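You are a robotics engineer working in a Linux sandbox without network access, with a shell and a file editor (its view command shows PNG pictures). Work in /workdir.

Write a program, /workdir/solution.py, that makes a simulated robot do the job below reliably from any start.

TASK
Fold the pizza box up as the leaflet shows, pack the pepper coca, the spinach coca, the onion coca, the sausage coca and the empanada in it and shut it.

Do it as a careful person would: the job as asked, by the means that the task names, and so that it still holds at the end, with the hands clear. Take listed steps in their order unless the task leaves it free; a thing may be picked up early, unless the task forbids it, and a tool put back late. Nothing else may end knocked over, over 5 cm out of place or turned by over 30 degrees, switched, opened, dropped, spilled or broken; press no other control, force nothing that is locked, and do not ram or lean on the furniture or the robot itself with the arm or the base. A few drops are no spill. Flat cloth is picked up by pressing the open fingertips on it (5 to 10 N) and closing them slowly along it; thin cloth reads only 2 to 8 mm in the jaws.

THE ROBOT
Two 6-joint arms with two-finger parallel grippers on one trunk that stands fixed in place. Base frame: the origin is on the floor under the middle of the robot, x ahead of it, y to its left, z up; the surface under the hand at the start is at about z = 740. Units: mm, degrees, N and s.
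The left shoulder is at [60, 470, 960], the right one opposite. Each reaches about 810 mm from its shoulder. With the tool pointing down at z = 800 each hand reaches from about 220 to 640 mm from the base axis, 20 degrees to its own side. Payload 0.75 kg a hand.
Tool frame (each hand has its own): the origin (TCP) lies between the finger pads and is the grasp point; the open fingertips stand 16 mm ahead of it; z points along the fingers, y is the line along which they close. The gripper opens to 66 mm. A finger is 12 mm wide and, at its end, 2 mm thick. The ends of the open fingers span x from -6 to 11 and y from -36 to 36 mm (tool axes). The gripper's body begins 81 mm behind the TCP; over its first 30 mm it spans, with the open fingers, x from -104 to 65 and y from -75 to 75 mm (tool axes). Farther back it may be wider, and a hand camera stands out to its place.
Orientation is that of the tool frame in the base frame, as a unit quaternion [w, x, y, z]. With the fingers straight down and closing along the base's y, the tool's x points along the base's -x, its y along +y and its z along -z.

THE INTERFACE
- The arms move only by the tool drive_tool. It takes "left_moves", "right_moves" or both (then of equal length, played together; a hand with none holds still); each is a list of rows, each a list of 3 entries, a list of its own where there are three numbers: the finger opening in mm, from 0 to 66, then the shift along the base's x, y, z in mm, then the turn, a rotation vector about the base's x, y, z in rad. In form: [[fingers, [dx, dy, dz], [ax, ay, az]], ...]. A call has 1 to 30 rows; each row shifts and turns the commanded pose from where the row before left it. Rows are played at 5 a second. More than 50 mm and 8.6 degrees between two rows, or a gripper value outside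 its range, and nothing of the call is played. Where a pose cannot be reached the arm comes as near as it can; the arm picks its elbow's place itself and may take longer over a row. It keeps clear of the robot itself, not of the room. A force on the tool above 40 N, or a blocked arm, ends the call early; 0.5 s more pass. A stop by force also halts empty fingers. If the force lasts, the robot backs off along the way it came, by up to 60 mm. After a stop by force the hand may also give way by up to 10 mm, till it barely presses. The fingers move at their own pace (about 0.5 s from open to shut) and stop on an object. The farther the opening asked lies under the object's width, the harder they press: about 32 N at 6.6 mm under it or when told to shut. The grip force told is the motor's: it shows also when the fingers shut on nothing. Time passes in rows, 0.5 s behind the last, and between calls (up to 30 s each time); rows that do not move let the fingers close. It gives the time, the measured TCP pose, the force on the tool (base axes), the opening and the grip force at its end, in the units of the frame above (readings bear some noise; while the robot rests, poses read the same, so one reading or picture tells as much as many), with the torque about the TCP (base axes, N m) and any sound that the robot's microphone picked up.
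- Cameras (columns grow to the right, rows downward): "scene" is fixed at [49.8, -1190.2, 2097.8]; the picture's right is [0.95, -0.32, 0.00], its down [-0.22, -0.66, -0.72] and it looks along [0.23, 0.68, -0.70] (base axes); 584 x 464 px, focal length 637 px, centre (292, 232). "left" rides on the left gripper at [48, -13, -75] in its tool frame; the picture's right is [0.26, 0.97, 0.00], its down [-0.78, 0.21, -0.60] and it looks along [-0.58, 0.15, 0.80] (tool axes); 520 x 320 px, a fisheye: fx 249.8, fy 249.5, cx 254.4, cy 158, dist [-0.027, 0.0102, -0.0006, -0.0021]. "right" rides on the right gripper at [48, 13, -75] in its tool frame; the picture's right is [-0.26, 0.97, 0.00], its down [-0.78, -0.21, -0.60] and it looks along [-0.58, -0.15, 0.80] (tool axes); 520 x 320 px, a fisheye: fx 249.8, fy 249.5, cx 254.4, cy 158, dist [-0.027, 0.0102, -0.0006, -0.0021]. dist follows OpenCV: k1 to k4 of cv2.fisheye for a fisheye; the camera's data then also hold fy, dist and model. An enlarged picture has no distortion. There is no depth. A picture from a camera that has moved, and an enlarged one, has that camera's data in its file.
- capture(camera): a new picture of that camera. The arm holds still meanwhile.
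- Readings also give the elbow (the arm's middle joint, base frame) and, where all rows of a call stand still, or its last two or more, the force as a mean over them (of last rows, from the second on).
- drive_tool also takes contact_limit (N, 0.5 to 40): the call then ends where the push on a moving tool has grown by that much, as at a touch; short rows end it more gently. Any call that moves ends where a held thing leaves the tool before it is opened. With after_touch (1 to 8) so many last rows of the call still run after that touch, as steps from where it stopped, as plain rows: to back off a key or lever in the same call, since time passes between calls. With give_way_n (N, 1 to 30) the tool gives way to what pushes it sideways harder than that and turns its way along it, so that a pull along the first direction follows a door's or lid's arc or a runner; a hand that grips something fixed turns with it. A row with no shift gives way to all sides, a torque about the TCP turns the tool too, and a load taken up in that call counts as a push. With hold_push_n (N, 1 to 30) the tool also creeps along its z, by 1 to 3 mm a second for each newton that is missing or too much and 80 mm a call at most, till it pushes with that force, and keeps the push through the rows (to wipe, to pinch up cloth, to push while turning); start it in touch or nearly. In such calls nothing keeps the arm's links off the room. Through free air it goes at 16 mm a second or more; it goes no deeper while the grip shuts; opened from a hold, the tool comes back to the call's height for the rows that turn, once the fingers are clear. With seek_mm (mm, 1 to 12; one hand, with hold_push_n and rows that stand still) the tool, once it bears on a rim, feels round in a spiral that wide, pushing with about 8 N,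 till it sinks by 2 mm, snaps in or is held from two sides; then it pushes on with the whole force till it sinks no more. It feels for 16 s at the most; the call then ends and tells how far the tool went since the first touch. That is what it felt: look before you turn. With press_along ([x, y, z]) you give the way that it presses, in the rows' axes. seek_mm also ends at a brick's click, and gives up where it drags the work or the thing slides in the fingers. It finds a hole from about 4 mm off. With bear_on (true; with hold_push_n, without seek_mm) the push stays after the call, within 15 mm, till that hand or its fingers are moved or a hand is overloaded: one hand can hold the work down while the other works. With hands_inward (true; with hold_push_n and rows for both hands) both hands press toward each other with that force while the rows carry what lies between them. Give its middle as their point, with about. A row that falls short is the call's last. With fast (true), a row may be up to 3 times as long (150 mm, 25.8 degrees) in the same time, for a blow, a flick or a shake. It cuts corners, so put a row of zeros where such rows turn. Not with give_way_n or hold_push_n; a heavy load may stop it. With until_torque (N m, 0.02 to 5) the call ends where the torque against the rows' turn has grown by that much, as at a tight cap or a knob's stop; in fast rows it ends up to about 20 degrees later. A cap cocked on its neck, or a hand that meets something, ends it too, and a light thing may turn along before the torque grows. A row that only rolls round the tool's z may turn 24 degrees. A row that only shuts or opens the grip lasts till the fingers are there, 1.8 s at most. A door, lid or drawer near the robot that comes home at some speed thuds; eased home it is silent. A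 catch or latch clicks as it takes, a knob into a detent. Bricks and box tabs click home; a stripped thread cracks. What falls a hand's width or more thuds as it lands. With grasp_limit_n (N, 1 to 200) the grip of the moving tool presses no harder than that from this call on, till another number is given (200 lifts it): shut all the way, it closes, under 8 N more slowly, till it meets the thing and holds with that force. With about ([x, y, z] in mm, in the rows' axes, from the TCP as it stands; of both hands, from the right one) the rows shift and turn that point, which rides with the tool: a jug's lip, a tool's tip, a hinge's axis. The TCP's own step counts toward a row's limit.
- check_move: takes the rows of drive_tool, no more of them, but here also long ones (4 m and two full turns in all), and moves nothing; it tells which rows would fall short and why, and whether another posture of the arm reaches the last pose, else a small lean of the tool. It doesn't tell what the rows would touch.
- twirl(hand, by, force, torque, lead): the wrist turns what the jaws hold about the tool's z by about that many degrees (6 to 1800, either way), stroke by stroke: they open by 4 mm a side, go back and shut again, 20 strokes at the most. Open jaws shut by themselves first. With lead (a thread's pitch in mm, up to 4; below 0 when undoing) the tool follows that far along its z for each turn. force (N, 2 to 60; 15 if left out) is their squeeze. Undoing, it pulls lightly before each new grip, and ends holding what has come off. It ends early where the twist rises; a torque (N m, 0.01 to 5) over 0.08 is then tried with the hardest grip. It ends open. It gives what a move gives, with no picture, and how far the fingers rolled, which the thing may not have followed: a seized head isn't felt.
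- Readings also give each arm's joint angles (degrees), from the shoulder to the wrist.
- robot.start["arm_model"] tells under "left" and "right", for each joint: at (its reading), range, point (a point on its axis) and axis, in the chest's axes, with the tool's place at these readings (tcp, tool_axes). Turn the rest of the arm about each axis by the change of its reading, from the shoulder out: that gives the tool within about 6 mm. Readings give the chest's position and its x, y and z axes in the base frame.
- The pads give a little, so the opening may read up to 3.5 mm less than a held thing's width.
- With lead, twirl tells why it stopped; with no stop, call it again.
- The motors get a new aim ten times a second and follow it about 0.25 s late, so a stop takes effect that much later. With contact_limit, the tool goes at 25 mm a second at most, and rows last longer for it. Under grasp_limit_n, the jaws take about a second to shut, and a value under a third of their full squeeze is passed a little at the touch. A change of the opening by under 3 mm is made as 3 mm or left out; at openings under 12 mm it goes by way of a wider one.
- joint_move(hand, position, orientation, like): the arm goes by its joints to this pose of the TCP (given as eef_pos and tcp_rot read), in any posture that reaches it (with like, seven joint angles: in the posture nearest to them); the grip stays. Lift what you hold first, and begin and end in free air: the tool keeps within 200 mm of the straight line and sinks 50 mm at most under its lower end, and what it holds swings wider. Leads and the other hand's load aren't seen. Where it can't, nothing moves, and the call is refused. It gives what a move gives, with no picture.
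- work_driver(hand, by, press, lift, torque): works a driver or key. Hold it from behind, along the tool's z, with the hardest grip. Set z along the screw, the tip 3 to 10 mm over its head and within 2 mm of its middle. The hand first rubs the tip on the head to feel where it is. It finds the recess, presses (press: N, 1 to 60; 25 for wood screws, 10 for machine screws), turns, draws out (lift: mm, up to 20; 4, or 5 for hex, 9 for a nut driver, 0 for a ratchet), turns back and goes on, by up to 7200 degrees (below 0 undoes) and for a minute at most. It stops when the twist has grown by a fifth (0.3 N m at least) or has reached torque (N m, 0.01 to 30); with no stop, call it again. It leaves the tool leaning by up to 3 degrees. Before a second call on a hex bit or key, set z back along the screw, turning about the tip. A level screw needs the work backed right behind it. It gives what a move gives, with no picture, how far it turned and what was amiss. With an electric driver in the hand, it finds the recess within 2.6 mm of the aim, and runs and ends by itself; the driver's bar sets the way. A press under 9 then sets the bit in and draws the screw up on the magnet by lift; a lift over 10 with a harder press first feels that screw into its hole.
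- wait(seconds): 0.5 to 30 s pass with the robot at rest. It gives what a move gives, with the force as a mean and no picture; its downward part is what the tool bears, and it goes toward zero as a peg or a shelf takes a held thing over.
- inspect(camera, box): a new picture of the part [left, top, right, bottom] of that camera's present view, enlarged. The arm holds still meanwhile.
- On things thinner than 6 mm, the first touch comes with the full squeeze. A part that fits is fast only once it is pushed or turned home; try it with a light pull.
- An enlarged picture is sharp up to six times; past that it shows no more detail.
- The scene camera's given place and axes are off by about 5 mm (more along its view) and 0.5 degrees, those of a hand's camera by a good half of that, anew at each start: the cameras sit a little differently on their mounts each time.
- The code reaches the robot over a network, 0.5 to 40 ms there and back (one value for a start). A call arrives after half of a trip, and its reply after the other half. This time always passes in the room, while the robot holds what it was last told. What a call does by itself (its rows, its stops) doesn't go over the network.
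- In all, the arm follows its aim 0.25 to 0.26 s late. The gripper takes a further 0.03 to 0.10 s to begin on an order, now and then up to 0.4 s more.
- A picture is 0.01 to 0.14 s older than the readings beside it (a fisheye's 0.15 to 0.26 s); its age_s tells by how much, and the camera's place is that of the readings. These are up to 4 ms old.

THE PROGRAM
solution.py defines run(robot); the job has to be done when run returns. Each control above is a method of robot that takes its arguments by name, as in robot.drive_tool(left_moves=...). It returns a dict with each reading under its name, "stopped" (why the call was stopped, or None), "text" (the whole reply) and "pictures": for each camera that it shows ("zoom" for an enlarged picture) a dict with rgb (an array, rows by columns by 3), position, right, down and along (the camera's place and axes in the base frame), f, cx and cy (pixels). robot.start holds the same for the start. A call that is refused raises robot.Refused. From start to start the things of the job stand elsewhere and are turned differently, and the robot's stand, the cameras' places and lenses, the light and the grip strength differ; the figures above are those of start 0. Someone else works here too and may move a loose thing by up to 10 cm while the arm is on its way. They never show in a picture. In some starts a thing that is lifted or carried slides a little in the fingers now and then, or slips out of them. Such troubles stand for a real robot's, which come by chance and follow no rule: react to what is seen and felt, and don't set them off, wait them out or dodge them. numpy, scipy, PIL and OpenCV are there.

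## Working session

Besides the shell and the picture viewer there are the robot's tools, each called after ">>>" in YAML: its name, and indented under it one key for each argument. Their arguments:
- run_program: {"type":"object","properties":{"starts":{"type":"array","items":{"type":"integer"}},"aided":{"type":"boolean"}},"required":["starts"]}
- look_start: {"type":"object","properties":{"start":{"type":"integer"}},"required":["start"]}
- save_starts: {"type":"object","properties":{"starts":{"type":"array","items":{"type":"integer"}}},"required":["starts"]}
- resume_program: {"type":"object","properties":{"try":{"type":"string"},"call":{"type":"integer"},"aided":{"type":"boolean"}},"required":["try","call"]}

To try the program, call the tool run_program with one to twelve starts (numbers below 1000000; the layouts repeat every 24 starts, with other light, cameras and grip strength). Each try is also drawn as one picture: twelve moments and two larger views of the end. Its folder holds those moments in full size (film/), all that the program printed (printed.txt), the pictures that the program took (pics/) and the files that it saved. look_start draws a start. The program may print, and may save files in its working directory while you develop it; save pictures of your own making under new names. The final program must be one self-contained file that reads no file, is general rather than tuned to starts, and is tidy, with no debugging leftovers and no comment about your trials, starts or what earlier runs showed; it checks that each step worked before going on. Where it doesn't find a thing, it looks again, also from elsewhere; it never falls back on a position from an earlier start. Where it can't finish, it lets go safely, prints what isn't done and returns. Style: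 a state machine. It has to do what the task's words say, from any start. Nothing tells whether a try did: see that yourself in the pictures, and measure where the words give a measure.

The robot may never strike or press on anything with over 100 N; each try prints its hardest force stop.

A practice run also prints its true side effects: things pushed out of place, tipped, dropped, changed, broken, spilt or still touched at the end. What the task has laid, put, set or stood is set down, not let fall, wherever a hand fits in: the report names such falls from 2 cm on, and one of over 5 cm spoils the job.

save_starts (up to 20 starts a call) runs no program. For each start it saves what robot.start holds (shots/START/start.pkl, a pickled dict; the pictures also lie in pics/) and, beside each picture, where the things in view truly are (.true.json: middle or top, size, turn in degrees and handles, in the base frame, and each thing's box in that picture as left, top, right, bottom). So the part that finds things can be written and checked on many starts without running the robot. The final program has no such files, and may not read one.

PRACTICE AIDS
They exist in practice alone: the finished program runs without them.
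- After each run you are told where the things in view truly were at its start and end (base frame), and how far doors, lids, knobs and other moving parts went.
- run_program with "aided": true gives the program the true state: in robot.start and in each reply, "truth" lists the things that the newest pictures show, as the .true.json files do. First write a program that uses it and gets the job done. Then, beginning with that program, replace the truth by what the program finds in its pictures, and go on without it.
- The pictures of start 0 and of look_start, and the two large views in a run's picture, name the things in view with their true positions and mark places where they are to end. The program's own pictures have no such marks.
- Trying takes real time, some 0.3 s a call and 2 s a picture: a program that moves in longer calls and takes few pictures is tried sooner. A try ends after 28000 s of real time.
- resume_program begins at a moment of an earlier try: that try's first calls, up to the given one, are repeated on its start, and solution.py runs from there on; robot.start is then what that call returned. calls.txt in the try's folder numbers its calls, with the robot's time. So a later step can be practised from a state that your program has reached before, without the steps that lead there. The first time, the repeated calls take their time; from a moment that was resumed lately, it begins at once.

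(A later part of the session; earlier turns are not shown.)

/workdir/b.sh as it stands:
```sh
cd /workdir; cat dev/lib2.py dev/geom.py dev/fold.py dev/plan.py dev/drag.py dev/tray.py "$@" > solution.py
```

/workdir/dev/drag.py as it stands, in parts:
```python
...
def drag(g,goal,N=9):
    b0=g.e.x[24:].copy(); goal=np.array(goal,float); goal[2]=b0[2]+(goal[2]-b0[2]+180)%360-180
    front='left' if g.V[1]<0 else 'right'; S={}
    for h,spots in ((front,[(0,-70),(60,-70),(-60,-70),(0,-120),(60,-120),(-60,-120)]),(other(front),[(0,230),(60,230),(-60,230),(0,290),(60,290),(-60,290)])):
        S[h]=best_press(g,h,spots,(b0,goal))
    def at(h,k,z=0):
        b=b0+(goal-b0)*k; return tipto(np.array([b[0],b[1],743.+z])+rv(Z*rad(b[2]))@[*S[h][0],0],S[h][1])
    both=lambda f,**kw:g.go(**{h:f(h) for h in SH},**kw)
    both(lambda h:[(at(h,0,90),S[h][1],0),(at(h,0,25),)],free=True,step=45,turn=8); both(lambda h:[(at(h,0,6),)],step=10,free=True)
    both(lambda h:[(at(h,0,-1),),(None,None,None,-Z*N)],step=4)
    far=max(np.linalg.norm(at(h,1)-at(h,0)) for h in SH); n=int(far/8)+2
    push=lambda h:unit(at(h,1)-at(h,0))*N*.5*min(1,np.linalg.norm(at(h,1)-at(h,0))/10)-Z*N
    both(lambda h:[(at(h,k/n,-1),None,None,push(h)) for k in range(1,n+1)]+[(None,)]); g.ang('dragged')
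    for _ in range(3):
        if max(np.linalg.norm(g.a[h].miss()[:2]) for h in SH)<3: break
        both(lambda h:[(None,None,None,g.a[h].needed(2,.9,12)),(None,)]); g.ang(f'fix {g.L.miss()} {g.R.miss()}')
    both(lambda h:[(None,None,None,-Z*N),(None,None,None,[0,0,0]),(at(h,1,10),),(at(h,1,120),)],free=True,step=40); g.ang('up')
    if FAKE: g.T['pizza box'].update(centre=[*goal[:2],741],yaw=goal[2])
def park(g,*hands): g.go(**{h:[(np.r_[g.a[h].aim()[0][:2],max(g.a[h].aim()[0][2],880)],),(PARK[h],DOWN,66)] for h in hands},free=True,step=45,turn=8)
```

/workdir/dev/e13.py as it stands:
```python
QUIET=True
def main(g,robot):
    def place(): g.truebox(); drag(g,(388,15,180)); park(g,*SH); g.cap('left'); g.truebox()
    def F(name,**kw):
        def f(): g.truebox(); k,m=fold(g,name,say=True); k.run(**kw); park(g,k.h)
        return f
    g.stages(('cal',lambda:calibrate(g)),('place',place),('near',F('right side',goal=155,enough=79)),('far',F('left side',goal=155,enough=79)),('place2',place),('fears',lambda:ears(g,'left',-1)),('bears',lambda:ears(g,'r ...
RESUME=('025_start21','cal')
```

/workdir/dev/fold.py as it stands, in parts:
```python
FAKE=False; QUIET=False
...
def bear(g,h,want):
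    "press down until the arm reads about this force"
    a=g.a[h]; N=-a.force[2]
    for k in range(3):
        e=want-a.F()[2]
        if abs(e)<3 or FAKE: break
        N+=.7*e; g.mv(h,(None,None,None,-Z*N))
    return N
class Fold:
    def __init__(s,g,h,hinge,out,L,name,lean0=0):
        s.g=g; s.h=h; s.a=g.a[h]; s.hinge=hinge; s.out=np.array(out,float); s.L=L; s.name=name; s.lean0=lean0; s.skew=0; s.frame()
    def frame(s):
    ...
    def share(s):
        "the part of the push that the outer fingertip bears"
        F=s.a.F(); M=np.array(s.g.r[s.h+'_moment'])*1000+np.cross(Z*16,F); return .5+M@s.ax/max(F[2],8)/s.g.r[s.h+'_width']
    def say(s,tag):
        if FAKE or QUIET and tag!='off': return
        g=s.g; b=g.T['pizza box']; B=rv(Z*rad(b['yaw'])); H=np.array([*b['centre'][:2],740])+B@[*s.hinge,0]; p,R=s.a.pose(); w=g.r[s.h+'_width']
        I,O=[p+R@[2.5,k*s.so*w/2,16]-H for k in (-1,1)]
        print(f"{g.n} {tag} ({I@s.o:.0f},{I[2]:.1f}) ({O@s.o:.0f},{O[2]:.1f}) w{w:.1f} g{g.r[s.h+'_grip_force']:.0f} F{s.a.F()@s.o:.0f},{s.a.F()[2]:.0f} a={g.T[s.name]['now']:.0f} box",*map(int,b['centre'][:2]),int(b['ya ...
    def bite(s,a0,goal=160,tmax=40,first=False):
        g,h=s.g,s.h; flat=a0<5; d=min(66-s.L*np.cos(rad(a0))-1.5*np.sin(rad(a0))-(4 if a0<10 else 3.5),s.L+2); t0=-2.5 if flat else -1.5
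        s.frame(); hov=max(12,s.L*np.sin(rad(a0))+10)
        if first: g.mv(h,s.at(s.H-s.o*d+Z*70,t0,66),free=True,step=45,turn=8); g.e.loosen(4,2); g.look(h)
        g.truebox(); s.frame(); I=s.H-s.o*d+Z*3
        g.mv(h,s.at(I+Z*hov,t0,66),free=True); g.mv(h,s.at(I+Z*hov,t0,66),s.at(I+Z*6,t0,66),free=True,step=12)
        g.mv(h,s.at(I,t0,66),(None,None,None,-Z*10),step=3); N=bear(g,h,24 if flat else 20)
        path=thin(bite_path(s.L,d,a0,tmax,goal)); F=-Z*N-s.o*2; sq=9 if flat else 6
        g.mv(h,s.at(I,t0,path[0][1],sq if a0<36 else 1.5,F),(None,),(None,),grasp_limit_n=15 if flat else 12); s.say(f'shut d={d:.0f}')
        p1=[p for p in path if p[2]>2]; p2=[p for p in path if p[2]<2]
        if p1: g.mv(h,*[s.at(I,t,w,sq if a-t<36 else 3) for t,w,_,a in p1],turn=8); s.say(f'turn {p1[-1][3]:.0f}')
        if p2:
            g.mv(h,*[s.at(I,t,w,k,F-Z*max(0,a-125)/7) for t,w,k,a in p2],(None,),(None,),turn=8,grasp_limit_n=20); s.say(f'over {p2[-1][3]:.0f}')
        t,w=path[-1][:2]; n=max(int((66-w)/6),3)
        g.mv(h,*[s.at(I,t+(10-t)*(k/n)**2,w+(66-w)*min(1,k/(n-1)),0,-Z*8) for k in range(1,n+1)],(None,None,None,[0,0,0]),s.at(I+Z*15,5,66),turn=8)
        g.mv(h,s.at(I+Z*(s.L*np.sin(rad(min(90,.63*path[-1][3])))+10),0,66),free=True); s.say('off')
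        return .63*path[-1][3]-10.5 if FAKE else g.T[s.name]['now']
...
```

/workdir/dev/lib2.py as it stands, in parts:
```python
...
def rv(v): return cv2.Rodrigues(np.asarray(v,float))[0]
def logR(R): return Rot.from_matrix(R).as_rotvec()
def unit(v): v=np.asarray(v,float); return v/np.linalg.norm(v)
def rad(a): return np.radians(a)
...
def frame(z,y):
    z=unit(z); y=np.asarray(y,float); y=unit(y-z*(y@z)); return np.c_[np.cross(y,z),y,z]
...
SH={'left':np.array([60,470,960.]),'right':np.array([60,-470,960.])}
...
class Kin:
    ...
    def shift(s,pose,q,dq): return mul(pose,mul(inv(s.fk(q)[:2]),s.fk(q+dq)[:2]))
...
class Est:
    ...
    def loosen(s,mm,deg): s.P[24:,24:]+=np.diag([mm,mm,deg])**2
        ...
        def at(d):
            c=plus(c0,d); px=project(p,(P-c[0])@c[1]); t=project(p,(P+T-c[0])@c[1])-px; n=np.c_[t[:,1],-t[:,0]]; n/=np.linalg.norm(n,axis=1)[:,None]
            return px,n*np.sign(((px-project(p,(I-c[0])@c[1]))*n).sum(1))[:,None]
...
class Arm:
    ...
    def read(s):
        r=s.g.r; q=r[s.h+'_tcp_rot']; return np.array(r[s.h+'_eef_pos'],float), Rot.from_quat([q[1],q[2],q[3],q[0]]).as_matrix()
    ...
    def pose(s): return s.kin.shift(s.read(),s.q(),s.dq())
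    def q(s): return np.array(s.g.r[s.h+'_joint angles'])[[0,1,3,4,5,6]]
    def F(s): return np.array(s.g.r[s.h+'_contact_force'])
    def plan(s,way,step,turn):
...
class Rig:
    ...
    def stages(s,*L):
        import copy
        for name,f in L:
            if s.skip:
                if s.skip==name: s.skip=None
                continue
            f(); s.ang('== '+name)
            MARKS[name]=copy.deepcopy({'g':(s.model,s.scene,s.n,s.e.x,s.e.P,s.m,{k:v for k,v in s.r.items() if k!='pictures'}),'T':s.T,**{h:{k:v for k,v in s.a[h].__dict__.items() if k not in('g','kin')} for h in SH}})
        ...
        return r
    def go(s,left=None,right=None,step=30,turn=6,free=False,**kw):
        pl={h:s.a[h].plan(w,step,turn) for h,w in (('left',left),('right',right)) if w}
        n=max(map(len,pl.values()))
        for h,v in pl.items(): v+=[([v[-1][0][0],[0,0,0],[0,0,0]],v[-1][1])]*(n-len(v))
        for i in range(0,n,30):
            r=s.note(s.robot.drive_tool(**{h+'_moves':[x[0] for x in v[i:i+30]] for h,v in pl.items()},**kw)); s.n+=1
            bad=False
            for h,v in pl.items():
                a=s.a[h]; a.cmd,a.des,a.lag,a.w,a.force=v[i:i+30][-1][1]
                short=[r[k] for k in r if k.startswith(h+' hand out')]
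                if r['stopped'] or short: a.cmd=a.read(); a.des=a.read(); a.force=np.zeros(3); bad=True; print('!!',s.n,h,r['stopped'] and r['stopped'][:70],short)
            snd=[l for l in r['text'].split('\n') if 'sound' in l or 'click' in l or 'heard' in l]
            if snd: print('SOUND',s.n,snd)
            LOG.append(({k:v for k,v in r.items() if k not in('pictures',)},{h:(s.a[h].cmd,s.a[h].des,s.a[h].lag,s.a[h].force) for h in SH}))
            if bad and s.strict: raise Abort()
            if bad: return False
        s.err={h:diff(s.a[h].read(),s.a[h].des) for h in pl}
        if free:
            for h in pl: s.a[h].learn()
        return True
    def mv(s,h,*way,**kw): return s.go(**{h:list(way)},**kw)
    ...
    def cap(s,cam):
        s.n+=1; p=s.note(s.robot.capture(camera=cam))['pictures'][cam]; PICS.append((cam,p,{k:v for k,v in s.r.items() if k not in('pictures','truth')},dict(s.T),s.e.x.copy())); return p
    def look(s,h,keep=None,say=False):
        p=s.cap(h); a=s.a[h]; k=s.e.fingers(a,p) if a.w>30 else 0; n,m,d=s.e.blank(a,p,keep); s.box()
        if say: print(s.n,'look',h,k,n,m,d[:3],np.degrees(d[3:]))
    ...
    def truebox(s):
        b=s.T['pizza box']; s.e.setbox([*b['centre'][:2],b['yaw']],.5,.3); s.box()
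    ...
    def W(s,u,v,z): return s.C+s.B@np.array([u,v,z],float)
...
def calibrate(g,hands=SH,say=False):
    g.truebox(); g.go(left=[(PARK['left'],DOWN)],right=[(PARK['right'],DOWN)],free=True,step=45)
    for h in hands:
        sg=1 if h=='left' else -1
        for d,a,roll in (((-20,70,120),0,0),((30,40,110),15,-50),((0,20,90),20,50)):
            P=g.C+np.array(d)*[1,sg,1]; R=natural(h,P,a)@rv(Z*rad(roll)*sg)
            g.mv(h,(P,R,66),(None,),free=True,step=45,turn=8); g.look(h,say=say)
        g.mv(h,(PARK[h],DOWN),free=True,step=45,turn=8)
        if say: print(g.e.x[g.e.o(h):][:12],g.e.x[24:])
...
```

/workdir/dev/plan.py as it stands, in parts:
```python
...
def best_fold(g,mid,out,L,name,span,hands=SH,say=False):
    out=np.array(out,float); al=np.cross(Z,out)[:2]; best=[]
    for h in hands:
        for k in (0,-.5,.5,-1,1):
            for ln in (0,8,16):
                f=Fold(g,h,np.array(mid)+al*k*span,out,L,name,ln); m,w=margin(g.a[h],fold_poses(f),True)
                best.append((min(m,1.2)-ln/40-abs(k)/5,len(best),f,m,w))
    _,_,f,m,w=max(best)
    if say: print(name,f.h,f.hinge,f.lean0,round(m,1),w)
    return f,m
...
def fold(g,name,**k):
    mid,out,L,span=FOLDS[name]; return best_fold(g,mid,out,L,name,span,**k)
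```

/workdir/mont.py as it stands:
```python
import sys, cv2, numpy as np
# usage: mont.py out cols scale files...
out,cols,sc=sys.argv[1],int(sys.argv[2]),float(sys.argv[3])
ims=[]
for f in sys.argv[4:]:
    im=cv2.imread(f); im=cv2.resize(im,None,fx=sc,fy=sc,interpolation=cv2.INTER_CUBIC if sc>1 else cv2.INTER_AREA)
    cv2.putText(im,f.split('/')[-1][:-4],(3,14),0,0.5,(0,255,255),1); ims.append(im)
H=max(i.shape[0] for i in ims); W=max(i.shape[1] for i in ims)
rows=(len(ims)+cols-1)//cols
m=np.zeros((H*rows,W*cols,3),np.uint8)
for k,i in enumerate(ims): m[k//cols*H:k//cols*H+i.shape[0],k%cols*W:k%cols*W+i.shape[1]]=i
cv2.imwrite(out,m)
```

```bash
cd /workdir && sed -i 's|def unit(v): v=np.asarray(v,float); return v/np.linalg.norm(v)|def unit(v): v=np.asarray(v,float); return v/(np.linalg.norm(v)+1e-12)|' dev/lib2.py && sed -i "s|    front='left' if g.V\[1\]<0 else 'right'; S={}|    if np.linalg.norm((goal-b0)*[1,1,3])<8: return\n    front='left' if g.V[1]<0 else 'right'; S={}|" dev/drag.py && sh b.sh dev/e13.py; time python3 dev/fake.py 21 2>&1 | head -30
```

```text
right side left [101.5 -65. ] 0 1.2 shoulder
left side left [-101.5  -65. ] 8 0.7 shoulder
hold (40, 30, 45, np.float64(1.3), 52)
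   WARN 90 {'arms': 32}
   WARN 91 {'arms': 32}
hold (40, -30, -45, np.float64(1.3), 50)
   WARN 109 {'arms': 30}
   WARN 110 {'arms': 30}
real	0m6.266s
user	0m6.386s
sys	0m0.084s
```

>>> resume_program:
  try: "025_start21"
  call: 15
  aided: true

```text
start 21: the program ran to its end; ended at 88 s after 40 calls; force stops 1, the hardest at 40 N; side effects: coca box right side is still touched; picture: runs/031_start21/film.png
truly, at the start (base frame, mm): pizza box middle [376.0, 18.0, 741.0], turned 171.0 degrees; pepper coca middle [400.0, 286.0, 760.0], turned -65.0 degrees; pizza box inside top [376.0, 17.0, 743.0], turned 171.0 degrees; spinach coca middle [473.0, 328.0, 760.0], turned -66.0 degrees; onion coca middle [547.0, 371.0, 760.0], turned -56.0 degrees; sausage coca middle [445.0, -457.0, 760.0], turned 99.0 degrees; empanada middle [361.0, -470.0, 760.0], turned 102.0 degrees; pizza box back wall middle [359.0, -98.0, 741.0], turned to -0.0 degrees (shut 90.0, open 0.0); pizza box lid middle [342.0, -208.0, 741.0], turned to 0.0 degrees (shut 90.0, open 0.0); pizza box right back ear middle [233.0, -78.0, 741.0], turned to 0.0 degrees (shut 90.0, open 0.0); pizza box right lid wing middle [226.0, -194.0, 741.0], turned to 0.0 degrees (shut 90.0, open 0.0); pizza box right front ear middle [268.0, 153.0, 741.0], turned to -0.0 degrees (shut 90.0, open 0.0); pizza box left back ear middle [485.0, -116.0, 741.0], turned to 0.0 degrees (shut 90.0, open 0.0); pizza box left lid wing middle [458.0, -229.0, 741.0], turned to 0.0 degrees (shut 90.0, open 0.0); pizza box front wall middle [394.0, 134.0, 741.0], turned to -0.0 degrees (shut 90.0, open 0.0); pizza box wall top middle [398.0, 163.0, 741.0], turned to -0.0 degrees (shut 90.0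, open 0.0)
truly, at the end (base frame, mm): pizza box middle [396.0, 8.0, 741.0], turned 174.0 degrees; pepper coca middle [400.0, 286.0, 760.0], turned -65.0 degrees; pizza box inside top [396.0, 7.0, 743.0], turned 174.0 degrees; spinach coca middle [473.0, 328.0, 760.0], turned -66.0 degrees; onion coca middle [547.0, 371.0, 760.0], turned -56.0 degrees; sausage coca middle [445.0, -457.0, 760.0], turned 99.0 degrees; empanada middle [361.0, -470.0, 760.0], turned 102.0 degrees; pizza box right front ear middle [324.0, 134.0, 762.0], turned to -6.9 degrees (shut 90.0, open 0.0); pizza box right side middle [313.0, 18.0, 759.0], turned to 136.2 degrees (shut 90.0, open 0.0); pizza box front wall middle [409.0, 125.0, 742.0], turned to 0.1 degrees (shut 90.0, open 0.0); pizza box wall top middle [412.0, 153.0, 742.0], turned to -0.0 degrees (shut 90.0, open 0.0); pizza box inner wall middle [416.0, 182.0, 742.0], turned to -0.0 degrees (shut 90.0, open 0.0); pizza box right back ear middle [298.0, -98.0, 762.0], turned to -6.9 degrees (shut 90.0, open 0.0); pizza box back wall middle [383.0, -108.0, 741.0], turned to 0.0 degrees (shut 90.0, open 0.0); pizza box left front ear middle [535.0, 111.0, 742.0], turned to 0.1 degrees (shut 90.0, open 0.0); pizza box left side middle [522.0, -6.0, 742.0], turned to 0.1 degrees (shut 90.0, open 0.0)
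truly, parts that move: pizza box back wall turns from 90 (shut) to 0 (open) degrees: -0 at the start, -0 to -0 on the way, 0 at the end; pizza box lid turns from 90 (shut) to 0 (open) degrees: 0 at the start, 0 to 0 on the way, 0 at the end; pizza box right back ear turns from 90 (shut) to 0 (open) degrees: 0 at the start, -20.1 to 0 on the way, -6.9 at the end; pizza box right lid wing turns from 90 (shut) to 0 (open) degrees: 0 at the start, 0 to 0.2 on the way, 0.2 at the end; pizza box right front ear turns from 90 (shut) to 0 (open) degrees: -0 at the start, -19.9 to -0 on the way, -6.9 at the end; pizza box left back ear turns from 90 (shut) to 0 (open) degrees: 0 at the start, 0 to 0 on the way, 0 at the end; pizza box left lid wing turns from 90 (shut) to 0 (open) degrees: 0 at the start, 0 to 0.1 on the way, 0.1 at the end; pizza box front wall turns from 90 (shut) to 0 (open) degrees: -0 at the start, -0 to 0.1 on the way, 0.1 at the end
19 dragged box 383 16 741 175  
20 up box 383 16 742 175  
22 == place box 383 16 742 175  
right side left [101.5 -65. ] 8 1.7 shoulder
32 off (-6,38.0) (60,38.2) w66.0 g0 F-4,-4 a=17 box 387 12 174
39 off (-12,45.5) (54,45.5) w65.5 g0 F-4,-4 a=30 box 389 11 174
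48 off (-13,62.4) (53,62.5) w66.0 g0 F-4,-4 a=65 box 395 8 174
!! 55 left stopped in row 2 (left hand): the force on the tool passed its limit a []
```

```bash
cd /workdir && R=$(ls -d runs/* | tail -1); echo $R; grep -v '^ *$' $R/printed.txt | cut -c1-150
```

```text
runs/031_start21
19 dragged box 383 16 741 175  
20 up box 383 16 742 175  
22 == place box 383 16 742 175  
right side left [101.5 -65. ] 8 1.7 shoulder
32 off (-6,38.0) (60,38.2) w66.0 g0 F-4,-4 a=17 box 387 12 174
39 off (-12,45.5) (54,45.5) w65.5 g0 F-4,-4 a=30 box 389 11 174
48 off (-13,62.4) (53,62.5) w66.0 g0 F-4,-4 a=65 box 395 8 174
!! 55 left stopped in row 2 (left hand): the force on the tool passed its limit a []
```

```bash
cd /workdir && python3 - <<'E'
s=open('dev/lib2.py').read()
s=s.replace("""        n=max(map(len,pl.values()))
""","""        for h,v in pl.items():
            if late: v.append(([v[-1][0][0],[0,0,0],[0,0,0]],v[-1][1])); ws=[s.a[h].w]+[x[0][0] for x in v]; v[:]=[([float(w),*x[0][1:]],x[1][:3]+(w,x[1][4])) for x,w in zip(v,ws)]
        n=max(map(len,pl.values()))
""").replace("turn=6,free=False,**kw)","turn=6,free=False,late=False,**kw)")
open('dev/lib2.py','w').write(s)
s=open('dev/fold.py').read()
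s=s.replace("QUIET and tag!='off'","QUIET and tag[:2] not in('of','ov')")
s=s.replace("turn=8,grasp_limit_n=20)","turn=8,late=True,grasp_limit_n=20)")
s=s.replace("g.mv(h,*[s.at(I,t+(10-t)*(k/n)**2,w+(66-w)*min(1,k/(n-1)),0,-Z*8) for k in range(1,n+1)],(None,None,None,[0,0,0]),s.at(I+Z*15,5,66),turn=8)",
 "g.mv(h,(None,None,None,-Z*5),*[s.at(I,t+(10-t)*(k/n)**2,w+(66-w)*min(1,k/(n-1))) for k in range(1,n+1)],(None,None,None,[0,0,0]),s.at(I+Z*15,5,66),turn=8,late=True)")
s=s.replace("s.at(I,t0,path[0][1],sq if a0<36 else 1.5,F),(None,),(None,),grasp","s.at(I,t0,path[0][1],sq if a0<36 else 1.5,F),(None,),late=True,grasp")
open('dev/fold.py','w').write(s)
E
sh b.sh dev/e13.py; sed -i "s/RESUME=.*/RESUME=('031_start21','place')/" dev/e13.py;  sh b.sh dev/e13.py; python3 mont.py view/a.png 2 0.8 runs/031_start21/pics/02*_left.png; ls runs/031_start21/pics
```

```text
029_left.json
029_left.png
032_left.json
032_left.png
```

>>> resume_program:
  try: "031_start21"
  call: 22
  aided: true

```text
start 21: the program ran to its end; ended at 314 s after 161 calls; force stops 1, the hardest at 40 N; side effects: coca box left back ear is still touched; picture: runs/032_start21/film.png
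truly, at the start (base frame, mm): pizza box middle [376.0, 18.0, 741.0], turned 171.0 degrees; pepper coca middle [400.0, 286.0, 760.0], turned -65.0 degrees; pizza box inside top [376.0, 17.0, 743.0], turned 171.0 degrees; spinach coca middle [473.0, 328.0, 760.0], turned -66.0 degrees; onion coca middle [547.0, 371.0, 760.0], turned -56.0 degrees; sausage coca middle [445.0, -457.0, 760.0], turned 99.0 degrees; empanada middle [361.0, -470.0, 760.0], turned 102.0 degrees; pizza box back wall middle [359.0, -98.0, 741.0], turned to -0.0 degrees (shut 90.0, open 0.0); pizza box lid middle [342.0, -208.0, 741.0], turned to 0.0 degrees (shut 90.0, open 0.0); pizza box right back ear middle [233.0, -78.0, 741.0], turned to 0.0 degrees (shut 90.0, open 0.0); pizza box right lid wing middle [226.0, -194.0, 741.0], turned to 0.0 degrees (shut 90.0, open 0.0); pizza box right front ear middle [268.0, 153.0, 741.0], turned to -0.0 degrees (shut 90.0, open 0.0); pizza box left back ear middle [485.0, -116.0, 741.0], turned to 0.0 degrees (shut 90.0, open 0.0); pizza box left lid wing middle [458.0, -229.0, 741.0], turned to 0.0 degrees (shut 90.0, open 0.0); pizza box front wall middle [394.0, 134.0, 741.0], turned to -0.0 degrees (shut 90.0, open 0.0); pizza box wall top middle [398.0, 163.0, 741.0], turned to -0.0 degrees (shut 90.0, open 0.0)
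truly, at the end (base frame, mm): pizza box middle [402.0, 15.0, 741.0], turned 173.0 degrees; pepper coca middle [400.0, 287.0, 760.0], turned -65.0 degrees; pizza box inside top [402.0, 13.0, 743.0], turned 173.0 degrees; spinach coca middle [474.0, 329.0, 760.0], turned -67.0 degrees; onion coca middle [548.0, 372.0, 760.0], turned -57.0 degrees; sausage coca middle [445.0, -457.0, 760.0], turned 99.0 degrees; empanada middle [361.0, -470.0, 760.0], turned 102.0 degrees; pizza box left back ear middle [514.0, -116.0, 742.0], turned to 1.0 degrees (shut 90.0, open 0.0); pizza box front wall middle [415.0, 131.0, 742.0], turned to 0.2 degrees (shut 90.0, open 0.0); pizza box wall top middle [419.0, 160.0, 742.0], turned to 0.1 degrees (shut 90.0, open 0.0); pizza box left side middle [528.0, 0.0, 741.0], turned to -0.0 degrees (shut 90.0, open 0.0); pizza box inner wall middle [422.0, 188.0, 742.0], turned to 0.7 degrees (shut 90.0, open 0.0); pizza box right front ear middle [311.0, 144.0, 767.0], turned to -1.5 degrees (shut 90.0, open 0.0); pizza box back wall middle [388.0, -102.0, 742.0], turned to 0.1 degrees (shut 90.0, open 0.0); pizza box right side middle [298.0, 27.0, 767.0], turned to 83.8 degrees (shut 90.0, open 0.0); pizza box left front ear middle [542.0, 117.0, 742.0], turned to 1.0 degrees (shut 90.0, open 0.0)
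truly, parts that move: pizza box back wall turns from 90 (shut) to 0 (open) degrees: -0 at the start, -6.8 to 1.7 on the way, 0.1 at the end; pizza box lid turns from 90 (shut) to 0 (open) degrees: 0 at the start, -0.2 to 0 on the way, -0 at the end; pizza box right back ear turns from 90 (shut) to 0 (open) degrees: 0 at the start, -28 to 13.1 on the way, 1.8 at the end; pizza box right lid wing turns from 90 (shut) to 0 (open) degrees: 0 at the start, 0 to 0.6 on the way, 0.6 at the end; pizza box right front ear turns from 90 (shut) to 0 (open) degrees: -0 at the start, -27.9 to 14.9 on the way, -1.5 at the end; pizza box left back ear turns from 90 (shut) to 0 (open) degrees: 0 at the start, 0 to 1.6 on the way, 1 at the end; pizza box left lid wing turns from 90 (shut) to 0 (open) degrees: 0 at the start, 0 to 0.2 on the way, 0.2 at the end; pizza box front wall turns from 90 (shut) to 0 (open) degrees: -0 at the start, -7.3 to 1.6 on the way, 0.2 at the end
7 RS=84.0
167 off box 398 14 741 177  RBE=-9.0 LBE=1.2 WT=0.7 IW=0.9 RS=84.0
169 == fears box 399 15 741 177  RBE=-9.0 RLW=0.6 RFE=1.6 LBE=1.2 RS=84.0
hold (40, -60, -45, np.float64(2.2), 56)
175 right back ear 60 [11.9  2.1  3.8] box 405 17 744 178 1 BW=-6.8 RBE=13.1 RLW=0.6 RFE=-1.3 FW=1.6 IW=0.8 RS=121.4 LFE=1.5
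176 right back ear 105 [-0.7  3.2  0.7] box 408 19 741 179  RBE=-5.8 RFE=-5.9 FW=0.9 IW=0.8 RS=137.1 LFE=1.3
177 right back ear 134 [-2.2  0.8  0.1] box 408 19 741 179  RBE=-1.5 RFE=-1.5 FW=0.9 IW=0.8 RS=129.0 LFE=1.3
178 right back ear 134 [-1.4 -1.6  0.7] box 408 19 741 179  RBE=-1.5 RFE=-1.5 FW=0.9 IW=0.8 RS=128.0 LFE=1.3
179 off box 408 19 741 179  RBE=1.8 RFE=-1.5 FW=0.8 IW=0.8 RS=84.3 LFE=1.3
182 left back ear 60 [-33.   38.7  -1. ] box 399 17 741 174  RFE=-1.5 IW=0.8 RS=84.1 LFE=1.1
!! 183 right stopped in row 3 (left hand): the force on the tool passed its limit a []
```

```bash
cd /workdir && R=$(ls -d runs/* | tail -1); echo $R; grep -v '^ *$' $R/printed.txt | cut -c1-150
```

```text
runs/032_start21
right side left [101.5 -65. ] 8 1.7 shoulder
32 off (0,40.0) (66,40.2) w66.0 g0 F-3,-3 a=10 box 395 18 175
41 off (-4,44.4) (62,44.1) w66.0 g0 F-4,-3 a=25 box 402 15 174
49 off (-8,49.6) (58,49.6) w65.5 g0 F-4,-2 a=35 box 408 12 173
56 over 125 (-20,4.5) (-6,14.9) w17.5 g0 F13,30 a=122 box 409 13 173
58 off (-14,61.3) (52,61.6) w65.5 g0 F-4,-3 a=66 box 416 10 173
64 over 156 (-41,5.5) (-22,16.4) w21.6 g9 F7,25 a=149 box 416 10 172
66 off (-34,60.5) (31,60.6) w65.8 g0 F-5,-5 a=84 box 421 8 172
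68 == near box 421 8 741 172  RBE=-9.0 RFE=-8.9
left side right [-101.5   65. ] 16 0.8 shoulder
79 off (-8,39.3) (58,38.9) w66.0 g0 F-8,0 a=0 box 419 8 172
87 off (-8,37.6) (58,37.4) w66.0 g0 F-8,2 a=1 box 415 6 172
95 off (-7,38.7) (59,38.3) w66.0 g0 F-9,1 a=0 box 412 4 172
104 off (-8,37.8) (58,37.8) w65.8 g0 F-9,1 a=1 box 410 4 172
113 off (-7,38.6) (59,38.3) w66.0 g0 F-8,1 a=0 box 406 1 172
121 off (-8,35.7) (58,35.8) w66.0 g0 F-7,0 a=0 box 404 0 171
129 off (-11,37.5) (55,36.8) w66.0 g0 F-7,2 a=0 box 401 -1 171
138 off (-7,38.6) (59,38.3) w66.0 g0 F-7,1 a=1 box 397 -3 171
140 == far box 397 -3 741 171  RBE=-9.0 RFE=-8.9
144 dragged box 394 14 741 177  RFE=-8.9 RS=83.4
145 fix [ 1.4 -3.  -1.5] [ 1.1  0.5 -0.6] box 394 14 741 177  RFE=-8.9 RS=83.4
146 fix [ 1.4 -3.1 -1.5] [ 0.4  0.3 -0.7] box 394 14 741 177  RFE=-8.9 RS=83.4
147 fix [ 1.3 -3.1 -1.5] [ 0.2  0.3 -0.7] box 394 14 741 177  RFE=-8.9 RS=83.4
148 up box 394 14 742 177  RFE=-8.9 RS=83.4
150 == place2 box 394 14 742 177  RLW=0.6 RFE=-8.9
hold (40, 30, 45, np.float64(1.2), 54)
156 right front ear 60 [9.9 0.2 3.2] box 402 12 744 175 2 BW=1.7 RBE=-9.0 RFE=14.9 LBE=1.6 FW=-7.3 WT=3.2 IW=2.4 RS=119.5 LS=0.6
157 right front ear 105 [-1.5  0.3  0.3] box 408 9 741 172  RBE=-9.0 LBE=1.3 WT=0.8 IW=1.2 RS=129.0 LS=0.6
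158 right front ear 134 [-2.6 -0.7  1. ] box 408 9 741 172  RBE=-9.0 LBE=1.3 WT=0.8 IW=1.2 RS=119.8 LS=0.6
159 right front ear 134 [-2.   0.   0.8] box 408 9 741 172  RBE=-9.0 LBE=1.3 WT=0.8 IW=1.2 RS=118.8 LS=0.6
160 off box 408 9 741 172  RBE=-9.0 RFE=1.7 LBE=1.3 WT=0.8 IW=1.1 RS=84.3 LS=0.6
163 left front ear 60 [-16.9 -15.9  -3.2] box 398 14 741 177  RBE=-9.0 LBE=1.2 WT=0.7 IW=0.9 RS=84.0
164 left front ear 105 [ -8.7 -10.3  -3.1] box 398 14 741 177  RBE=-9.0 LBE=1.2 WT=0.7 IW=0.9 RS=84.0
165 left front ear 134 [-3.9 -3.1 -3.4] box 400 13 741 176  RBE=-9.0 LBE=1.2 WT=0.7 RS=84.0
166 left front ear 134 [-1.2  3.9 -3.5] box 400 13 741 176  RBE=-9.0 LBE=1.2 WT=0.7 RS=84.0
167 off box 398 14 741 177  RBE=-9.0 LBE=1.2 WT=0.7 IW=0.9 RS=84.0
169 == fears box 399 15 741 177  RBE=-9.0 RLW=0.6 RFE=1.6 LBE=1.2 RS=84.0
hold (40, -60, -45, np.float64(2.2), 56)
175 right back ear 60 [11.9  2.1  3.8] box 405 17 744 178 1 BW=-6.8 RBE=13.1 RLW=0.6 RFE=-1.3 FW=1.6 IW=0.8 RS=121.4 LFE=1.5
176 right back ear 105 [-0.7  3.2  0.7] box 408 19 741 179  RBE=-5.8 RFE=-5.9 FW=0.9 IW=0.8 RS=137.1 LFE=1.3
177 right back ear 134 [-2.2  0.8  0.1] box 408 19 741 179  RBE=-1.5 RFE=-1.5 FW=0.9 IW=0.8 RS=129.0 LFE=1.3
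178 right back ear 134 [-1.4 -1.6  0.7] box 408 19 741 179  RBE=-1.5 RFE=-1.5 FW=0.9 IW=0.8 RS=128.0 LFE=1.3
179 off box 408 19 741 179  RBE=1.8 RFE=-1.5 FW=0.8 IW=0.8 RS=84.3 LFE=1.3
182 left back ear 60 [-33.   38.7  -1. ] box 399 17 741 174  RFE=-1.5 IW=0.8 RS=84.1 LFE=1.1
!! 183 right stopped in row 3 (left hand): the force on the tool passed its limit a []
```

```bash
cd /workdir && cat > dev/an5.py <<'E'
import pickle,sys,numpy as np
exec(open('dev/lib2.py').read())
run,st,h,name,sg,i0,i1=sys.argv[1:]; sg=int(sg)
L,P=pickle.load(open(f'runs/{run}/log.pkl','rb')); S=pickle.load(open(f'shots/{st}/start.pkl','rb')); x=P[-1][4]; T={}; n=0
for i,(r,c) in enumerate(L):
    for t in r.get('truth',[]): T[t['name']]=t
    if int(i0)<=i<int(i1) and c[h][3][2]<-3:
        k=Kin(S['arm_model'][h]); q=np.array(r[h+'_joint angles'])[[0,1,3,4,5,6]]; t=r[h+'_tcp_rot']; rd=(np.array(r[h+'_eef_pos']),Rot.from_quat([t[1],t[2],t[3],t[0]]).as_matrix())
        p,R=k.shift(rd,q,x[0 if h=='left' else 12:][:6]); b=T['pizza box']; B=rv(Z*rad(b['yaw'])); o=B[:,0]*sg; H=np.array([*b['centre'][:2],740])+o*101.5; so=np.sign(R[:,1]@o); w=r[h+'_width']
        xc=-2.6 if R[2,0]>0 else 7.7
        I,O=[p+R@[xc,kk*so*w/2,16]-H for kk in(-1,1)]; F=np.array(r[h+'_contact_force'])
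        print(i,f"({I@o:.0f},{I[2]:.1f})({O@o:.0f},{O[2]:.1f}) w{w:.1f} g{r[h+'_grip_force']:.0f} F{F@o:.0f},{F[2]:.0f} ff{c[h][3][2]:.0f} a{T['pizza box '+name]['now']:.0f} skew{np.degrees(np.cross(R[:,1]*so,o)[2]):.0f}",b['centre'][:2],q[4])
E
python3 dev/an5.py 032_start21 21 right 'left side' -1 45 72;python3 dev/an5.py 032_start21 21 left 'right side' 1 0 18
```

```text
48 (-12,2.3)(54,-0.2) w65.5 g0 F-1,15 ff-10 a0 skew-0 [421.0, 8.0] 66.1
49 (-12,2.1)(54,0.3) w65.5 g0 F-3,20 ff-16 a0 skew-0 [421.0, 8.0] 66.1
50 (-12,1.9)(54,0.4) w65.8 g0 F1,25 ff-19 a0 skew-0 [421.0, 8.0] 66.4
51 (-7,2.3)(50,1.2) w56.8 g9 F8,16 ff-19 a1 skew-1 [420.0, 7.0] 65.4
52 (-10,3.7)(29,34.5) w49.9 g0 F5,17 ff-19 a0 skew4 [419.0, 7.0] 23.5
57 (-10,2.3)(56,0.4) w66.0 g0 F-3,16 ff-10 a0 skew0 [419.0, 8.0] 64.0
58 (-10,2.2)(56,1.1) w66.0 g0 F4,22 ff-16 a0 skew0 [419.0, 8.0] 64.2
59 (-7,2.3)(49,0.9) w56.4 g7 F8,13 ff-16 a0 skew-0 [416.0, 6.0] 64.3
60 (-9,3.6)(28,32.1) w47.1 g0 F7,11 ff-16 a1 skew3 [415.0, 6.0] 22.9
65 (-9,2.4)(56,0.1) w65.5 g0 F1,15 ff-10 a1 skew1 [415.0, 6.0] 62.4
66 (-9,2.1)(56,0.8) w66.0 g0 F-1,23 ff-16 a1 skew1 [415.0, 6.0] 62.5
67 (-8,2.2)(49,0.8) w57.0 g9 F8,15 ff-16 a1 skew0 [413.0, 4.0] 61.9
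68 (-10,3.3)(29,33.3) w49.5 g0 F3,12 ff-16 a0 skew3 [412.0, 4.0] 23.2
3 (-10,3.7)(55,0.9) w66.0 g0 F2,20 ff-10 a0 skew0 [383.0, 16.0] 34.6
4 (-10,3.6)(55,0.8) w66.0 g0 F-2,22 ff-13 a0 skew0 [383.0, 16.0] 34.6
5 (-7,3.1)(51,0.6) w57.7 g10 F9,19 ff-13 a0 skew1 [381.0, 16.0] 35.4
6 (2,4.6)(38,32.7) w45.3 g0 F9,22 ff-13 a10 skew1 [392.0, 18.0] 85.4
11 (-11,3.3)(54,0.6) w65.3 g0 F3,16 ff-10 a10 skew0 [396.0, 17.0] 36.0
12 (-11,3.2)(54,0.6) w65.3 g0 F1,17 ff-13 a10 skew-0 [396.0, 17.0] 35.6
13 (-11,3.2)(54,0.6) w65.3 g0 F1,19 ff-15 a10 skew-0 [396.0, 17.0] 35.7
14 (-10,3.4)(51,0.9) w60.7 g10 F4,22 ff-15 a10 skew-0 [396.0, 17.0] 36.9
15 (-9,4.4)(35,36.2) w54.7 g6 F9,25 ff-15 a55 skew1 [396.0, 17.0] 84.5
```

```bash
cd /workdir && python3 - <<'E'
s=open('dev/fold.py').read()
s=s.replace("t0=-2.5 if flat else -1.5","t0=-2.2 if flat else -1.5").replace("s.skew=0;","s.skew=6 if lean0 else 0;")
s=s.replace("N=bear(g,h,24 if flat else 20)","N=bear(g,h,26 if flat else 21)").replace("grasp_limit_n=15 if flat else 12","grasp_limit_n=11")
s=s.replace("s.at(I,t,w,sq if a-t<36 else 3) for t,w,_,a in p1]","s.at(I,t,w,(sq if t<3 else 18 if flat else 10) if a-t<36 else 3) for t,w,_,a in p1]")
s=s.replace("for ln in (0,8,16)","for ln in (6,12)")
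open('dev/fold.py','w').write(s)
s=open('dev/plan.py').read()
s=s.replace("for ln in (0,8,16)","for ln in (6,12,18)")
open('dev/plan.py','w').write(s)
E
cat > dev/e14.py <<'E'
def main(g,robot):
    def t():
        for name in ('left side','right side','left lid wing','right lid wing','lid flap'):
            g.truebox(); k,m=fold(g,name,say=True); k.run(enough=5,most=3); park(g,k.h)
    g.stages(('place',0),('t',t))
RESUME=('031_start21','place')
E
sh b.sh dev/e14.py
```

```text
(no output)
```

>>> resume_program:
  try: "031_start21"
  call: 22
  aided: true

```text
start 21: the program ran to its end; ended at 206 s after 87 calls; force stops 0; side effects: none; picture: runs/033_start21/film.png
truly, at the start (base frame, mm): pizza box middle [376.0, 18.0, 741.0], turned 171.0 degrees; pepper coca middle [400.0, 286.0, 760.0], turned -65.0 degrees; pizza box inside top [376.0, 17.0, 743.0], turned 171.0 degrees; spinach coca middle [473.0, 328.0, 760.0], turned -66.0 degrees; onion coca middle [547.0, 371.0, 760.0], turned -56.0 degrees; sausage coca middle [445.0, -457.0, 760.0], turned 99.0 degrees; empanada middle [361.0, -470.0, 760.0], turned 102.0 degrees; pizza box back wall middle [359.0, -98.0, 741.0], turned to -0.0 degrees (shut 90.0, open 0.0); pizza box lid middle [342.0, -208.0, 741.0], turned to 0.0 degrees (shut 90.0, open 0.0); pizza box right back ear middle [233.0, -78.0, 741.0], turned to 0.0 degrees (shut 90.0, open 0.0); pizza box right lid wing middle [226.0, -194.0, 741.0], turned to 0.0 degrees (shut 90.0, open 0.0); pizza box right front ear middle [268.0, 153.0, 741.0], turned to -0.0 degrees (shut 90.0, open 0.0); pizza box left back ear middle [485.0, -116.0, 741.0], turned to 0.0 degrees (shut 90.0, open 0.0); pizza box left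 lid wing middle [458.0, -229.0, 741.0], turned to 0.0 degrees (shut 90.0, open 0.0); pizza box front wall middle [394.0, 134.0, 741.0], turned to -0.0 degrees (shut 90.0, open 0.0); pizza box wall top middle [398.0, 163.0, 741.0], turned to -0.0 degrees (shut 90.0, open 0.0)
truly, at the end (base frame, mm): pizza box middle [391.0, 2.0, 742.0], turned 171.0 degrees; pepper coca middle [400.0, 286.0, 760.0], turned -65.0 degrees; pizza box inside top [391.0, 1.0, 743.0], turned 171.0 degrees; spinach coca middle [473.0, 328.0, 760.0], turned -66.0 degrees; onion coca middle [547.0, 371.0, 760.0], turned -56.0 degrees; sausage coca middle [445.0, -457.0, 760.0], turned 99.0 degrees; empanada middle [361.0, -470.0, 760.0], turned 102.0 degrees; pizza box right lid wing middle [241.0, -210.0, 742.0], turned to 0.3 degrees (shut 90.0, open 0.0); pizza box lid middle [357.0, -224.0, 741.0], turned to 0.0 degrees (shut 90.0, open 0.0); pizza box right back ear middle [250.0, -94.0, 751.0], turned to 0.0 degrees (shut 90.0, open 0.0); pizza box lid flap middle [341.0, -331.0, 742.0], turned to 0.2 degrees (shut 90.0, open 0.0); pizza box back wall middle [374.0, -114.0, 742.0], turned to -0.0 degrees (shut 90.0, open 0.0); pizza box left lid wing middle [472.0, -245.0, 742.0], turned to 0.2 degrees (shut 90.0, open 0.0); pizza box right side middle [267.0, 21.0, 751.0], turned to 21.4 degrees (shut 90.0, open 0.0); pizza box left back ear middle [500.0, -132.0, 742.0], turned to 0.2 degrees (shut 90.0, open 0.0); serving board middle [473.0, 328.0, 745.0], turned -60.0 degrees
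truly, parts that move: pizza box back wall turns from 90 (shut) to 0 (open) degrees: -0 at the start, -0.1 to 0.2 on the way, -0 at the end; pizza box lid turns from 90 (shut) to 0 (open) degrees: 0 at the start, -0.1 to 0.1 on the way, 0 at the end; pizza box right back ear turns from 90 (shut) to 0 (open) degrees: 0 at the start, 0 to 0 on the way, 0 at the end; pizza box right lid wing turns from 90 (shut) to 0 (open) degrees: 0 at the start, 0 to 0.3 on the way, 0.3 at the end; pizza box right front ear turns from 90 (shut) to 0 (open) degrees: -0 at the start, -0 to -0 on the way, 0 at the end; pizza box left back ear turns from 90 (shut) to 0 (open) degrees: 0 at the start, 0 to 0.2 on the way, 0.2 at the end; pizza box left lid wing turns from 90 (shut) to 0 (open) degrees: 0 at the start, 0 to 0.8 on the way, 0.2 at the end; pizza box front wall turns from 90 (shut) to 0 (open) degrees: -0 at the start, -0 to 0.4 on the way, 0.1 at the end
0 turn 50 (-9,5.0) (35,38.0) w55.7 g8 F14,30 a=50 box 383 12 173
72 off (0,37.4) (66,37.6) w66.0 g0 F-3,-3 a=22 box 392 8 172
left lid wing right [-97. 210.] 6 1.0 sing
82 shut d=20 (-20,2.8) (42,0.5) w62.3 g10 F8,16 a=0 box 390 7 172
83 turn 60 (-24,3.9) (2,24.1) w32.9 g0 F0,27 a=0 box 390 6 172
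85 off (-21,37.7) (44,37.4) w65.5 g0 F-5,1 a=0 box 391 6 172
92 shut d=20 (-19,2.8) (41,0.8) w60.3 g10 F8,16 a=0 box 389 5 172
93 turn 58 (-19,3.8) (8,23.8) w33.8 g0 F-1,27 a=0 box 389 4 171
95 off (-19,39.4) (46,39.3) w65.8 g0 F-5,0 a=0 box 391 3 172
100 shut d=20 (-21,3.0) (40,1.1) w61.4 g10 F8,13 a=1 box 391 3 172
101 turn 58 (-19,3.9) (9,26.3) w36.8 g0 F-2,23 a=0 box 391 3 171
103 off (-19,34.8) (47,34.5) w65.5 g0 F-5,0 a=0 box 391 2 171
right lid wing right [ 97. 245.] 6 -0.5 platform
!! 109 right None ["row 2 (row 2: the arm would meet the robot's body; short by 4.0 mm and 0.0 degrees)"]
```

```bash
cd /workdir && R=$(ls -d runs/* | tail -1); echo $R; grep -v '^ *$' $R/printed.txt | cut -c1-150
```

```text
runs/033_start21
left side right [-101.5   65. ] 12 1.6 shoulder
31 shut d=11 (-10,3.2) (50,2.1) w59.8 g11 F6,18 a=0 box 382 15 175
32 turn 50 (-13,4.1) (18,27.2) w39.3 g0 F2,26 a=1 box 381 15 175
34 off (-8,40.2) (58,40.3) w66.0 g0 F-8,1 a=1 box 382 14 175
40 shut d=11 (-10,3.0) (49,1.6) w59.6 g10 F6,17 a=1 box 380 12 175
41 turn 49 (-11,4.6) (19,26.5) w37.7 g0 F4,22 a=0 box 380 12 174
43 off (-9,37.2) (56,36.9) w65.5 g0 F-8,1 a=0 box 382 12 174
49 shut d=11 (-11,3.1) (49,1.9) w60.5 g10 F5,15 a=0 box 382 13 175
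50 turn 48 (-13,4.6) (18,27.0) w38.9 g0 F4,20 a=1 box 381 13 174
52 off (-11,38.5) (55,38.6) w65.5 g0 F-7,1 a=1 box 382 12 174
right side left [101.5 -65. ] 6 1.3 shoulder
61 shut d=11 (-11,3.5) (52,1.0) w62.8 g10 F8,23 a=0 box 382 12 174
62 turn 50 (-12,4.8) (20,27.4) w39.1 g0 F7,26 a=2 box 382 15 174
64 off (-10,39.8) (55,40.2) w65.8 g0 F-5,-2 a=2 box 384 13 174
69 shut d=11 (-10,3.9) (52,1.3) w62.1 g11 F7,23 a=2 box 383 13 174
70 turn 50 (-9,5.0) (35,38.0) w55.7 g8 F14,30 a=50 box 383 12 173
72 off (0,37.4) (66,37.6) w66.0 g0 F-3,-3 a=22 box 392 8 172
left lid wing right [-97. 210.] 6 1.0 sing
82 shut d=20 (-20,2.8) (42,0.5) w62.3 g10 F8,16 a=0 box 390 7 172
83 turn 60 (-24,3.9) (2,24.1) w32.9 g0 F0,27 a=0 box 390 6 172
85 off (-21,37.7) (44,37.4) w65.5 g0 F-5,1 a=0 box 391 6 172
92 shut d=20 (-19,2.8) (41,0.8) w60.3 g10 F8,16 a=0 box 389 5 172
93 turn 58 (-19,3.8) (8,23.8) w33.8 g0 F-1,27 a=0 box 389 4 171
95 off (-19,39.4) (46,39.3) w65.8 g0 F-5,0 a=0 box 391 3 172
100 shut d=20 (-21,3.0) (40,1.1) w61.4 g10 F8,13 a=1 box 391 3 172
101 turn 58 (-19,3.9) (9,26.3) w36.8 g0 F-2,23 a=0 box 391 3 171
103 off (-19,34.8) (47,34.5) w65.5 g0 F-5,0 a=0 box 391 2 171
right lid wing right [ 97. 245.] 6 -0.5 platform
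!! 109 right None ["row 2 (row 2: the arm would meet the robot's body; short by 4.0 mm and 0.0 degrees)"]
```

```bash
cd /workdir && python3 - <<'E'
s=open('dev/lib2.py').read()
s=s.replace("""        sg=1 if h=='left' else -1
        for d,a,roll in (((-20,70,120),0,0),((30,40,110),15,-50),((0,20,90),20,50)):
            P=g.C+np.array(d)*[1,sg,1];""","""        sg=1 if h=='left' else -1; C=min((g.W(u,v,0) for u in(-40,0,40) for v in range(-100,260,20)),key=lambda P:abs(np.hypot(*(P-SH[h])[:2])-470)+abs(P[0]-380)/3)
        for d,a,roll in (((-20,50,120),0,0),((30,20,110),15,-50),((0,0,90),15,50)):
            P=C+np.array(d)*[1,sg,1];""")
open('dev/lib2.py','w').write(s)
E
cat > dev/e14.py <<'E'
def trial(s,grip=11,t0=-2.6,first=False):
    g,h=s.g,s.h; s.frame(); d=62-s.L
    if first: g.mv(h,s.at(s.H-s.o*d+Z*70,t0,66),free=True,step=45,turn=8); g.e.loosen(4,2); g.look(h)
    g.truebox(); s.frame(); I=s.H-s.o*d+Z*3; hov=12
    g.mv(h,s.at(I+Z*hov,t0,66),free=True); g.mv(h,s.at(I+Z*hov,t0,66),s.at(I+Z*6,t0,66),free=True,step=12)
    g.mv(h,s.at(I,t0,66),(None,None,None,-Z*10),step=3); N=bear(g,h,25); F=-Z*N-s.o*2; sh=s.share()
    w=s.L+d; g.mv(h,s.at(I,t0,w,9,F),(None,),(None,),(None,),grasp_limit_n=grip); out=f'{h[0]} sh{sh:.1f} w{g.r[h+"_width"]:.0f}:'
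    def z(): p,R=s.a.pose(); return (p+R@[s.xc,s.so*g.r[h+'_width']/2,16])[2]-740
    z0=z()
    for t in (3,7,10,13,16,19,23,28):
        g.mv(h,s.at(I,t,w-t/10,15)); a=g.T[s.name]['now'] if not FAKE else 9; out+=f" {z()-z0-s.L*np.sin(rad(a)):.1f}/{g.r[h+'_grip_force']:.0f}"
        if a<1 or FAKE: break
    g.mv(h,(None,None,None,-Z*5),s.at(I,t,66),(None,),(None,None,None,[0,0,0]),s.at(I+Z*30,5,66)); print(out,f'z0={z0:.1f} t={t} a={a:.0f}')
def main(g,robot):
    def place(): g.truebox(); drag(g,(392,15,180)); park(g,*SH); g.cap('left'); g.truebox()
    def t():
        for name in ('left lid wing','lid flap','right side','left side'):
            g.truebox(); k,m=fold(g,name)
            if name in('lid flap','right side'): k.lean0=k.skew=0
            trial(k,first=True); park(g,k.h)
    g.stages(('cal',lambda:calibrate(g)),('place',place),('t',t))
E
sh b.sh dev/e14.py; for s in 0 21 3; do python3 dev/fake.py $s | grep WARN; echo; done
```

```text
(no output)
```

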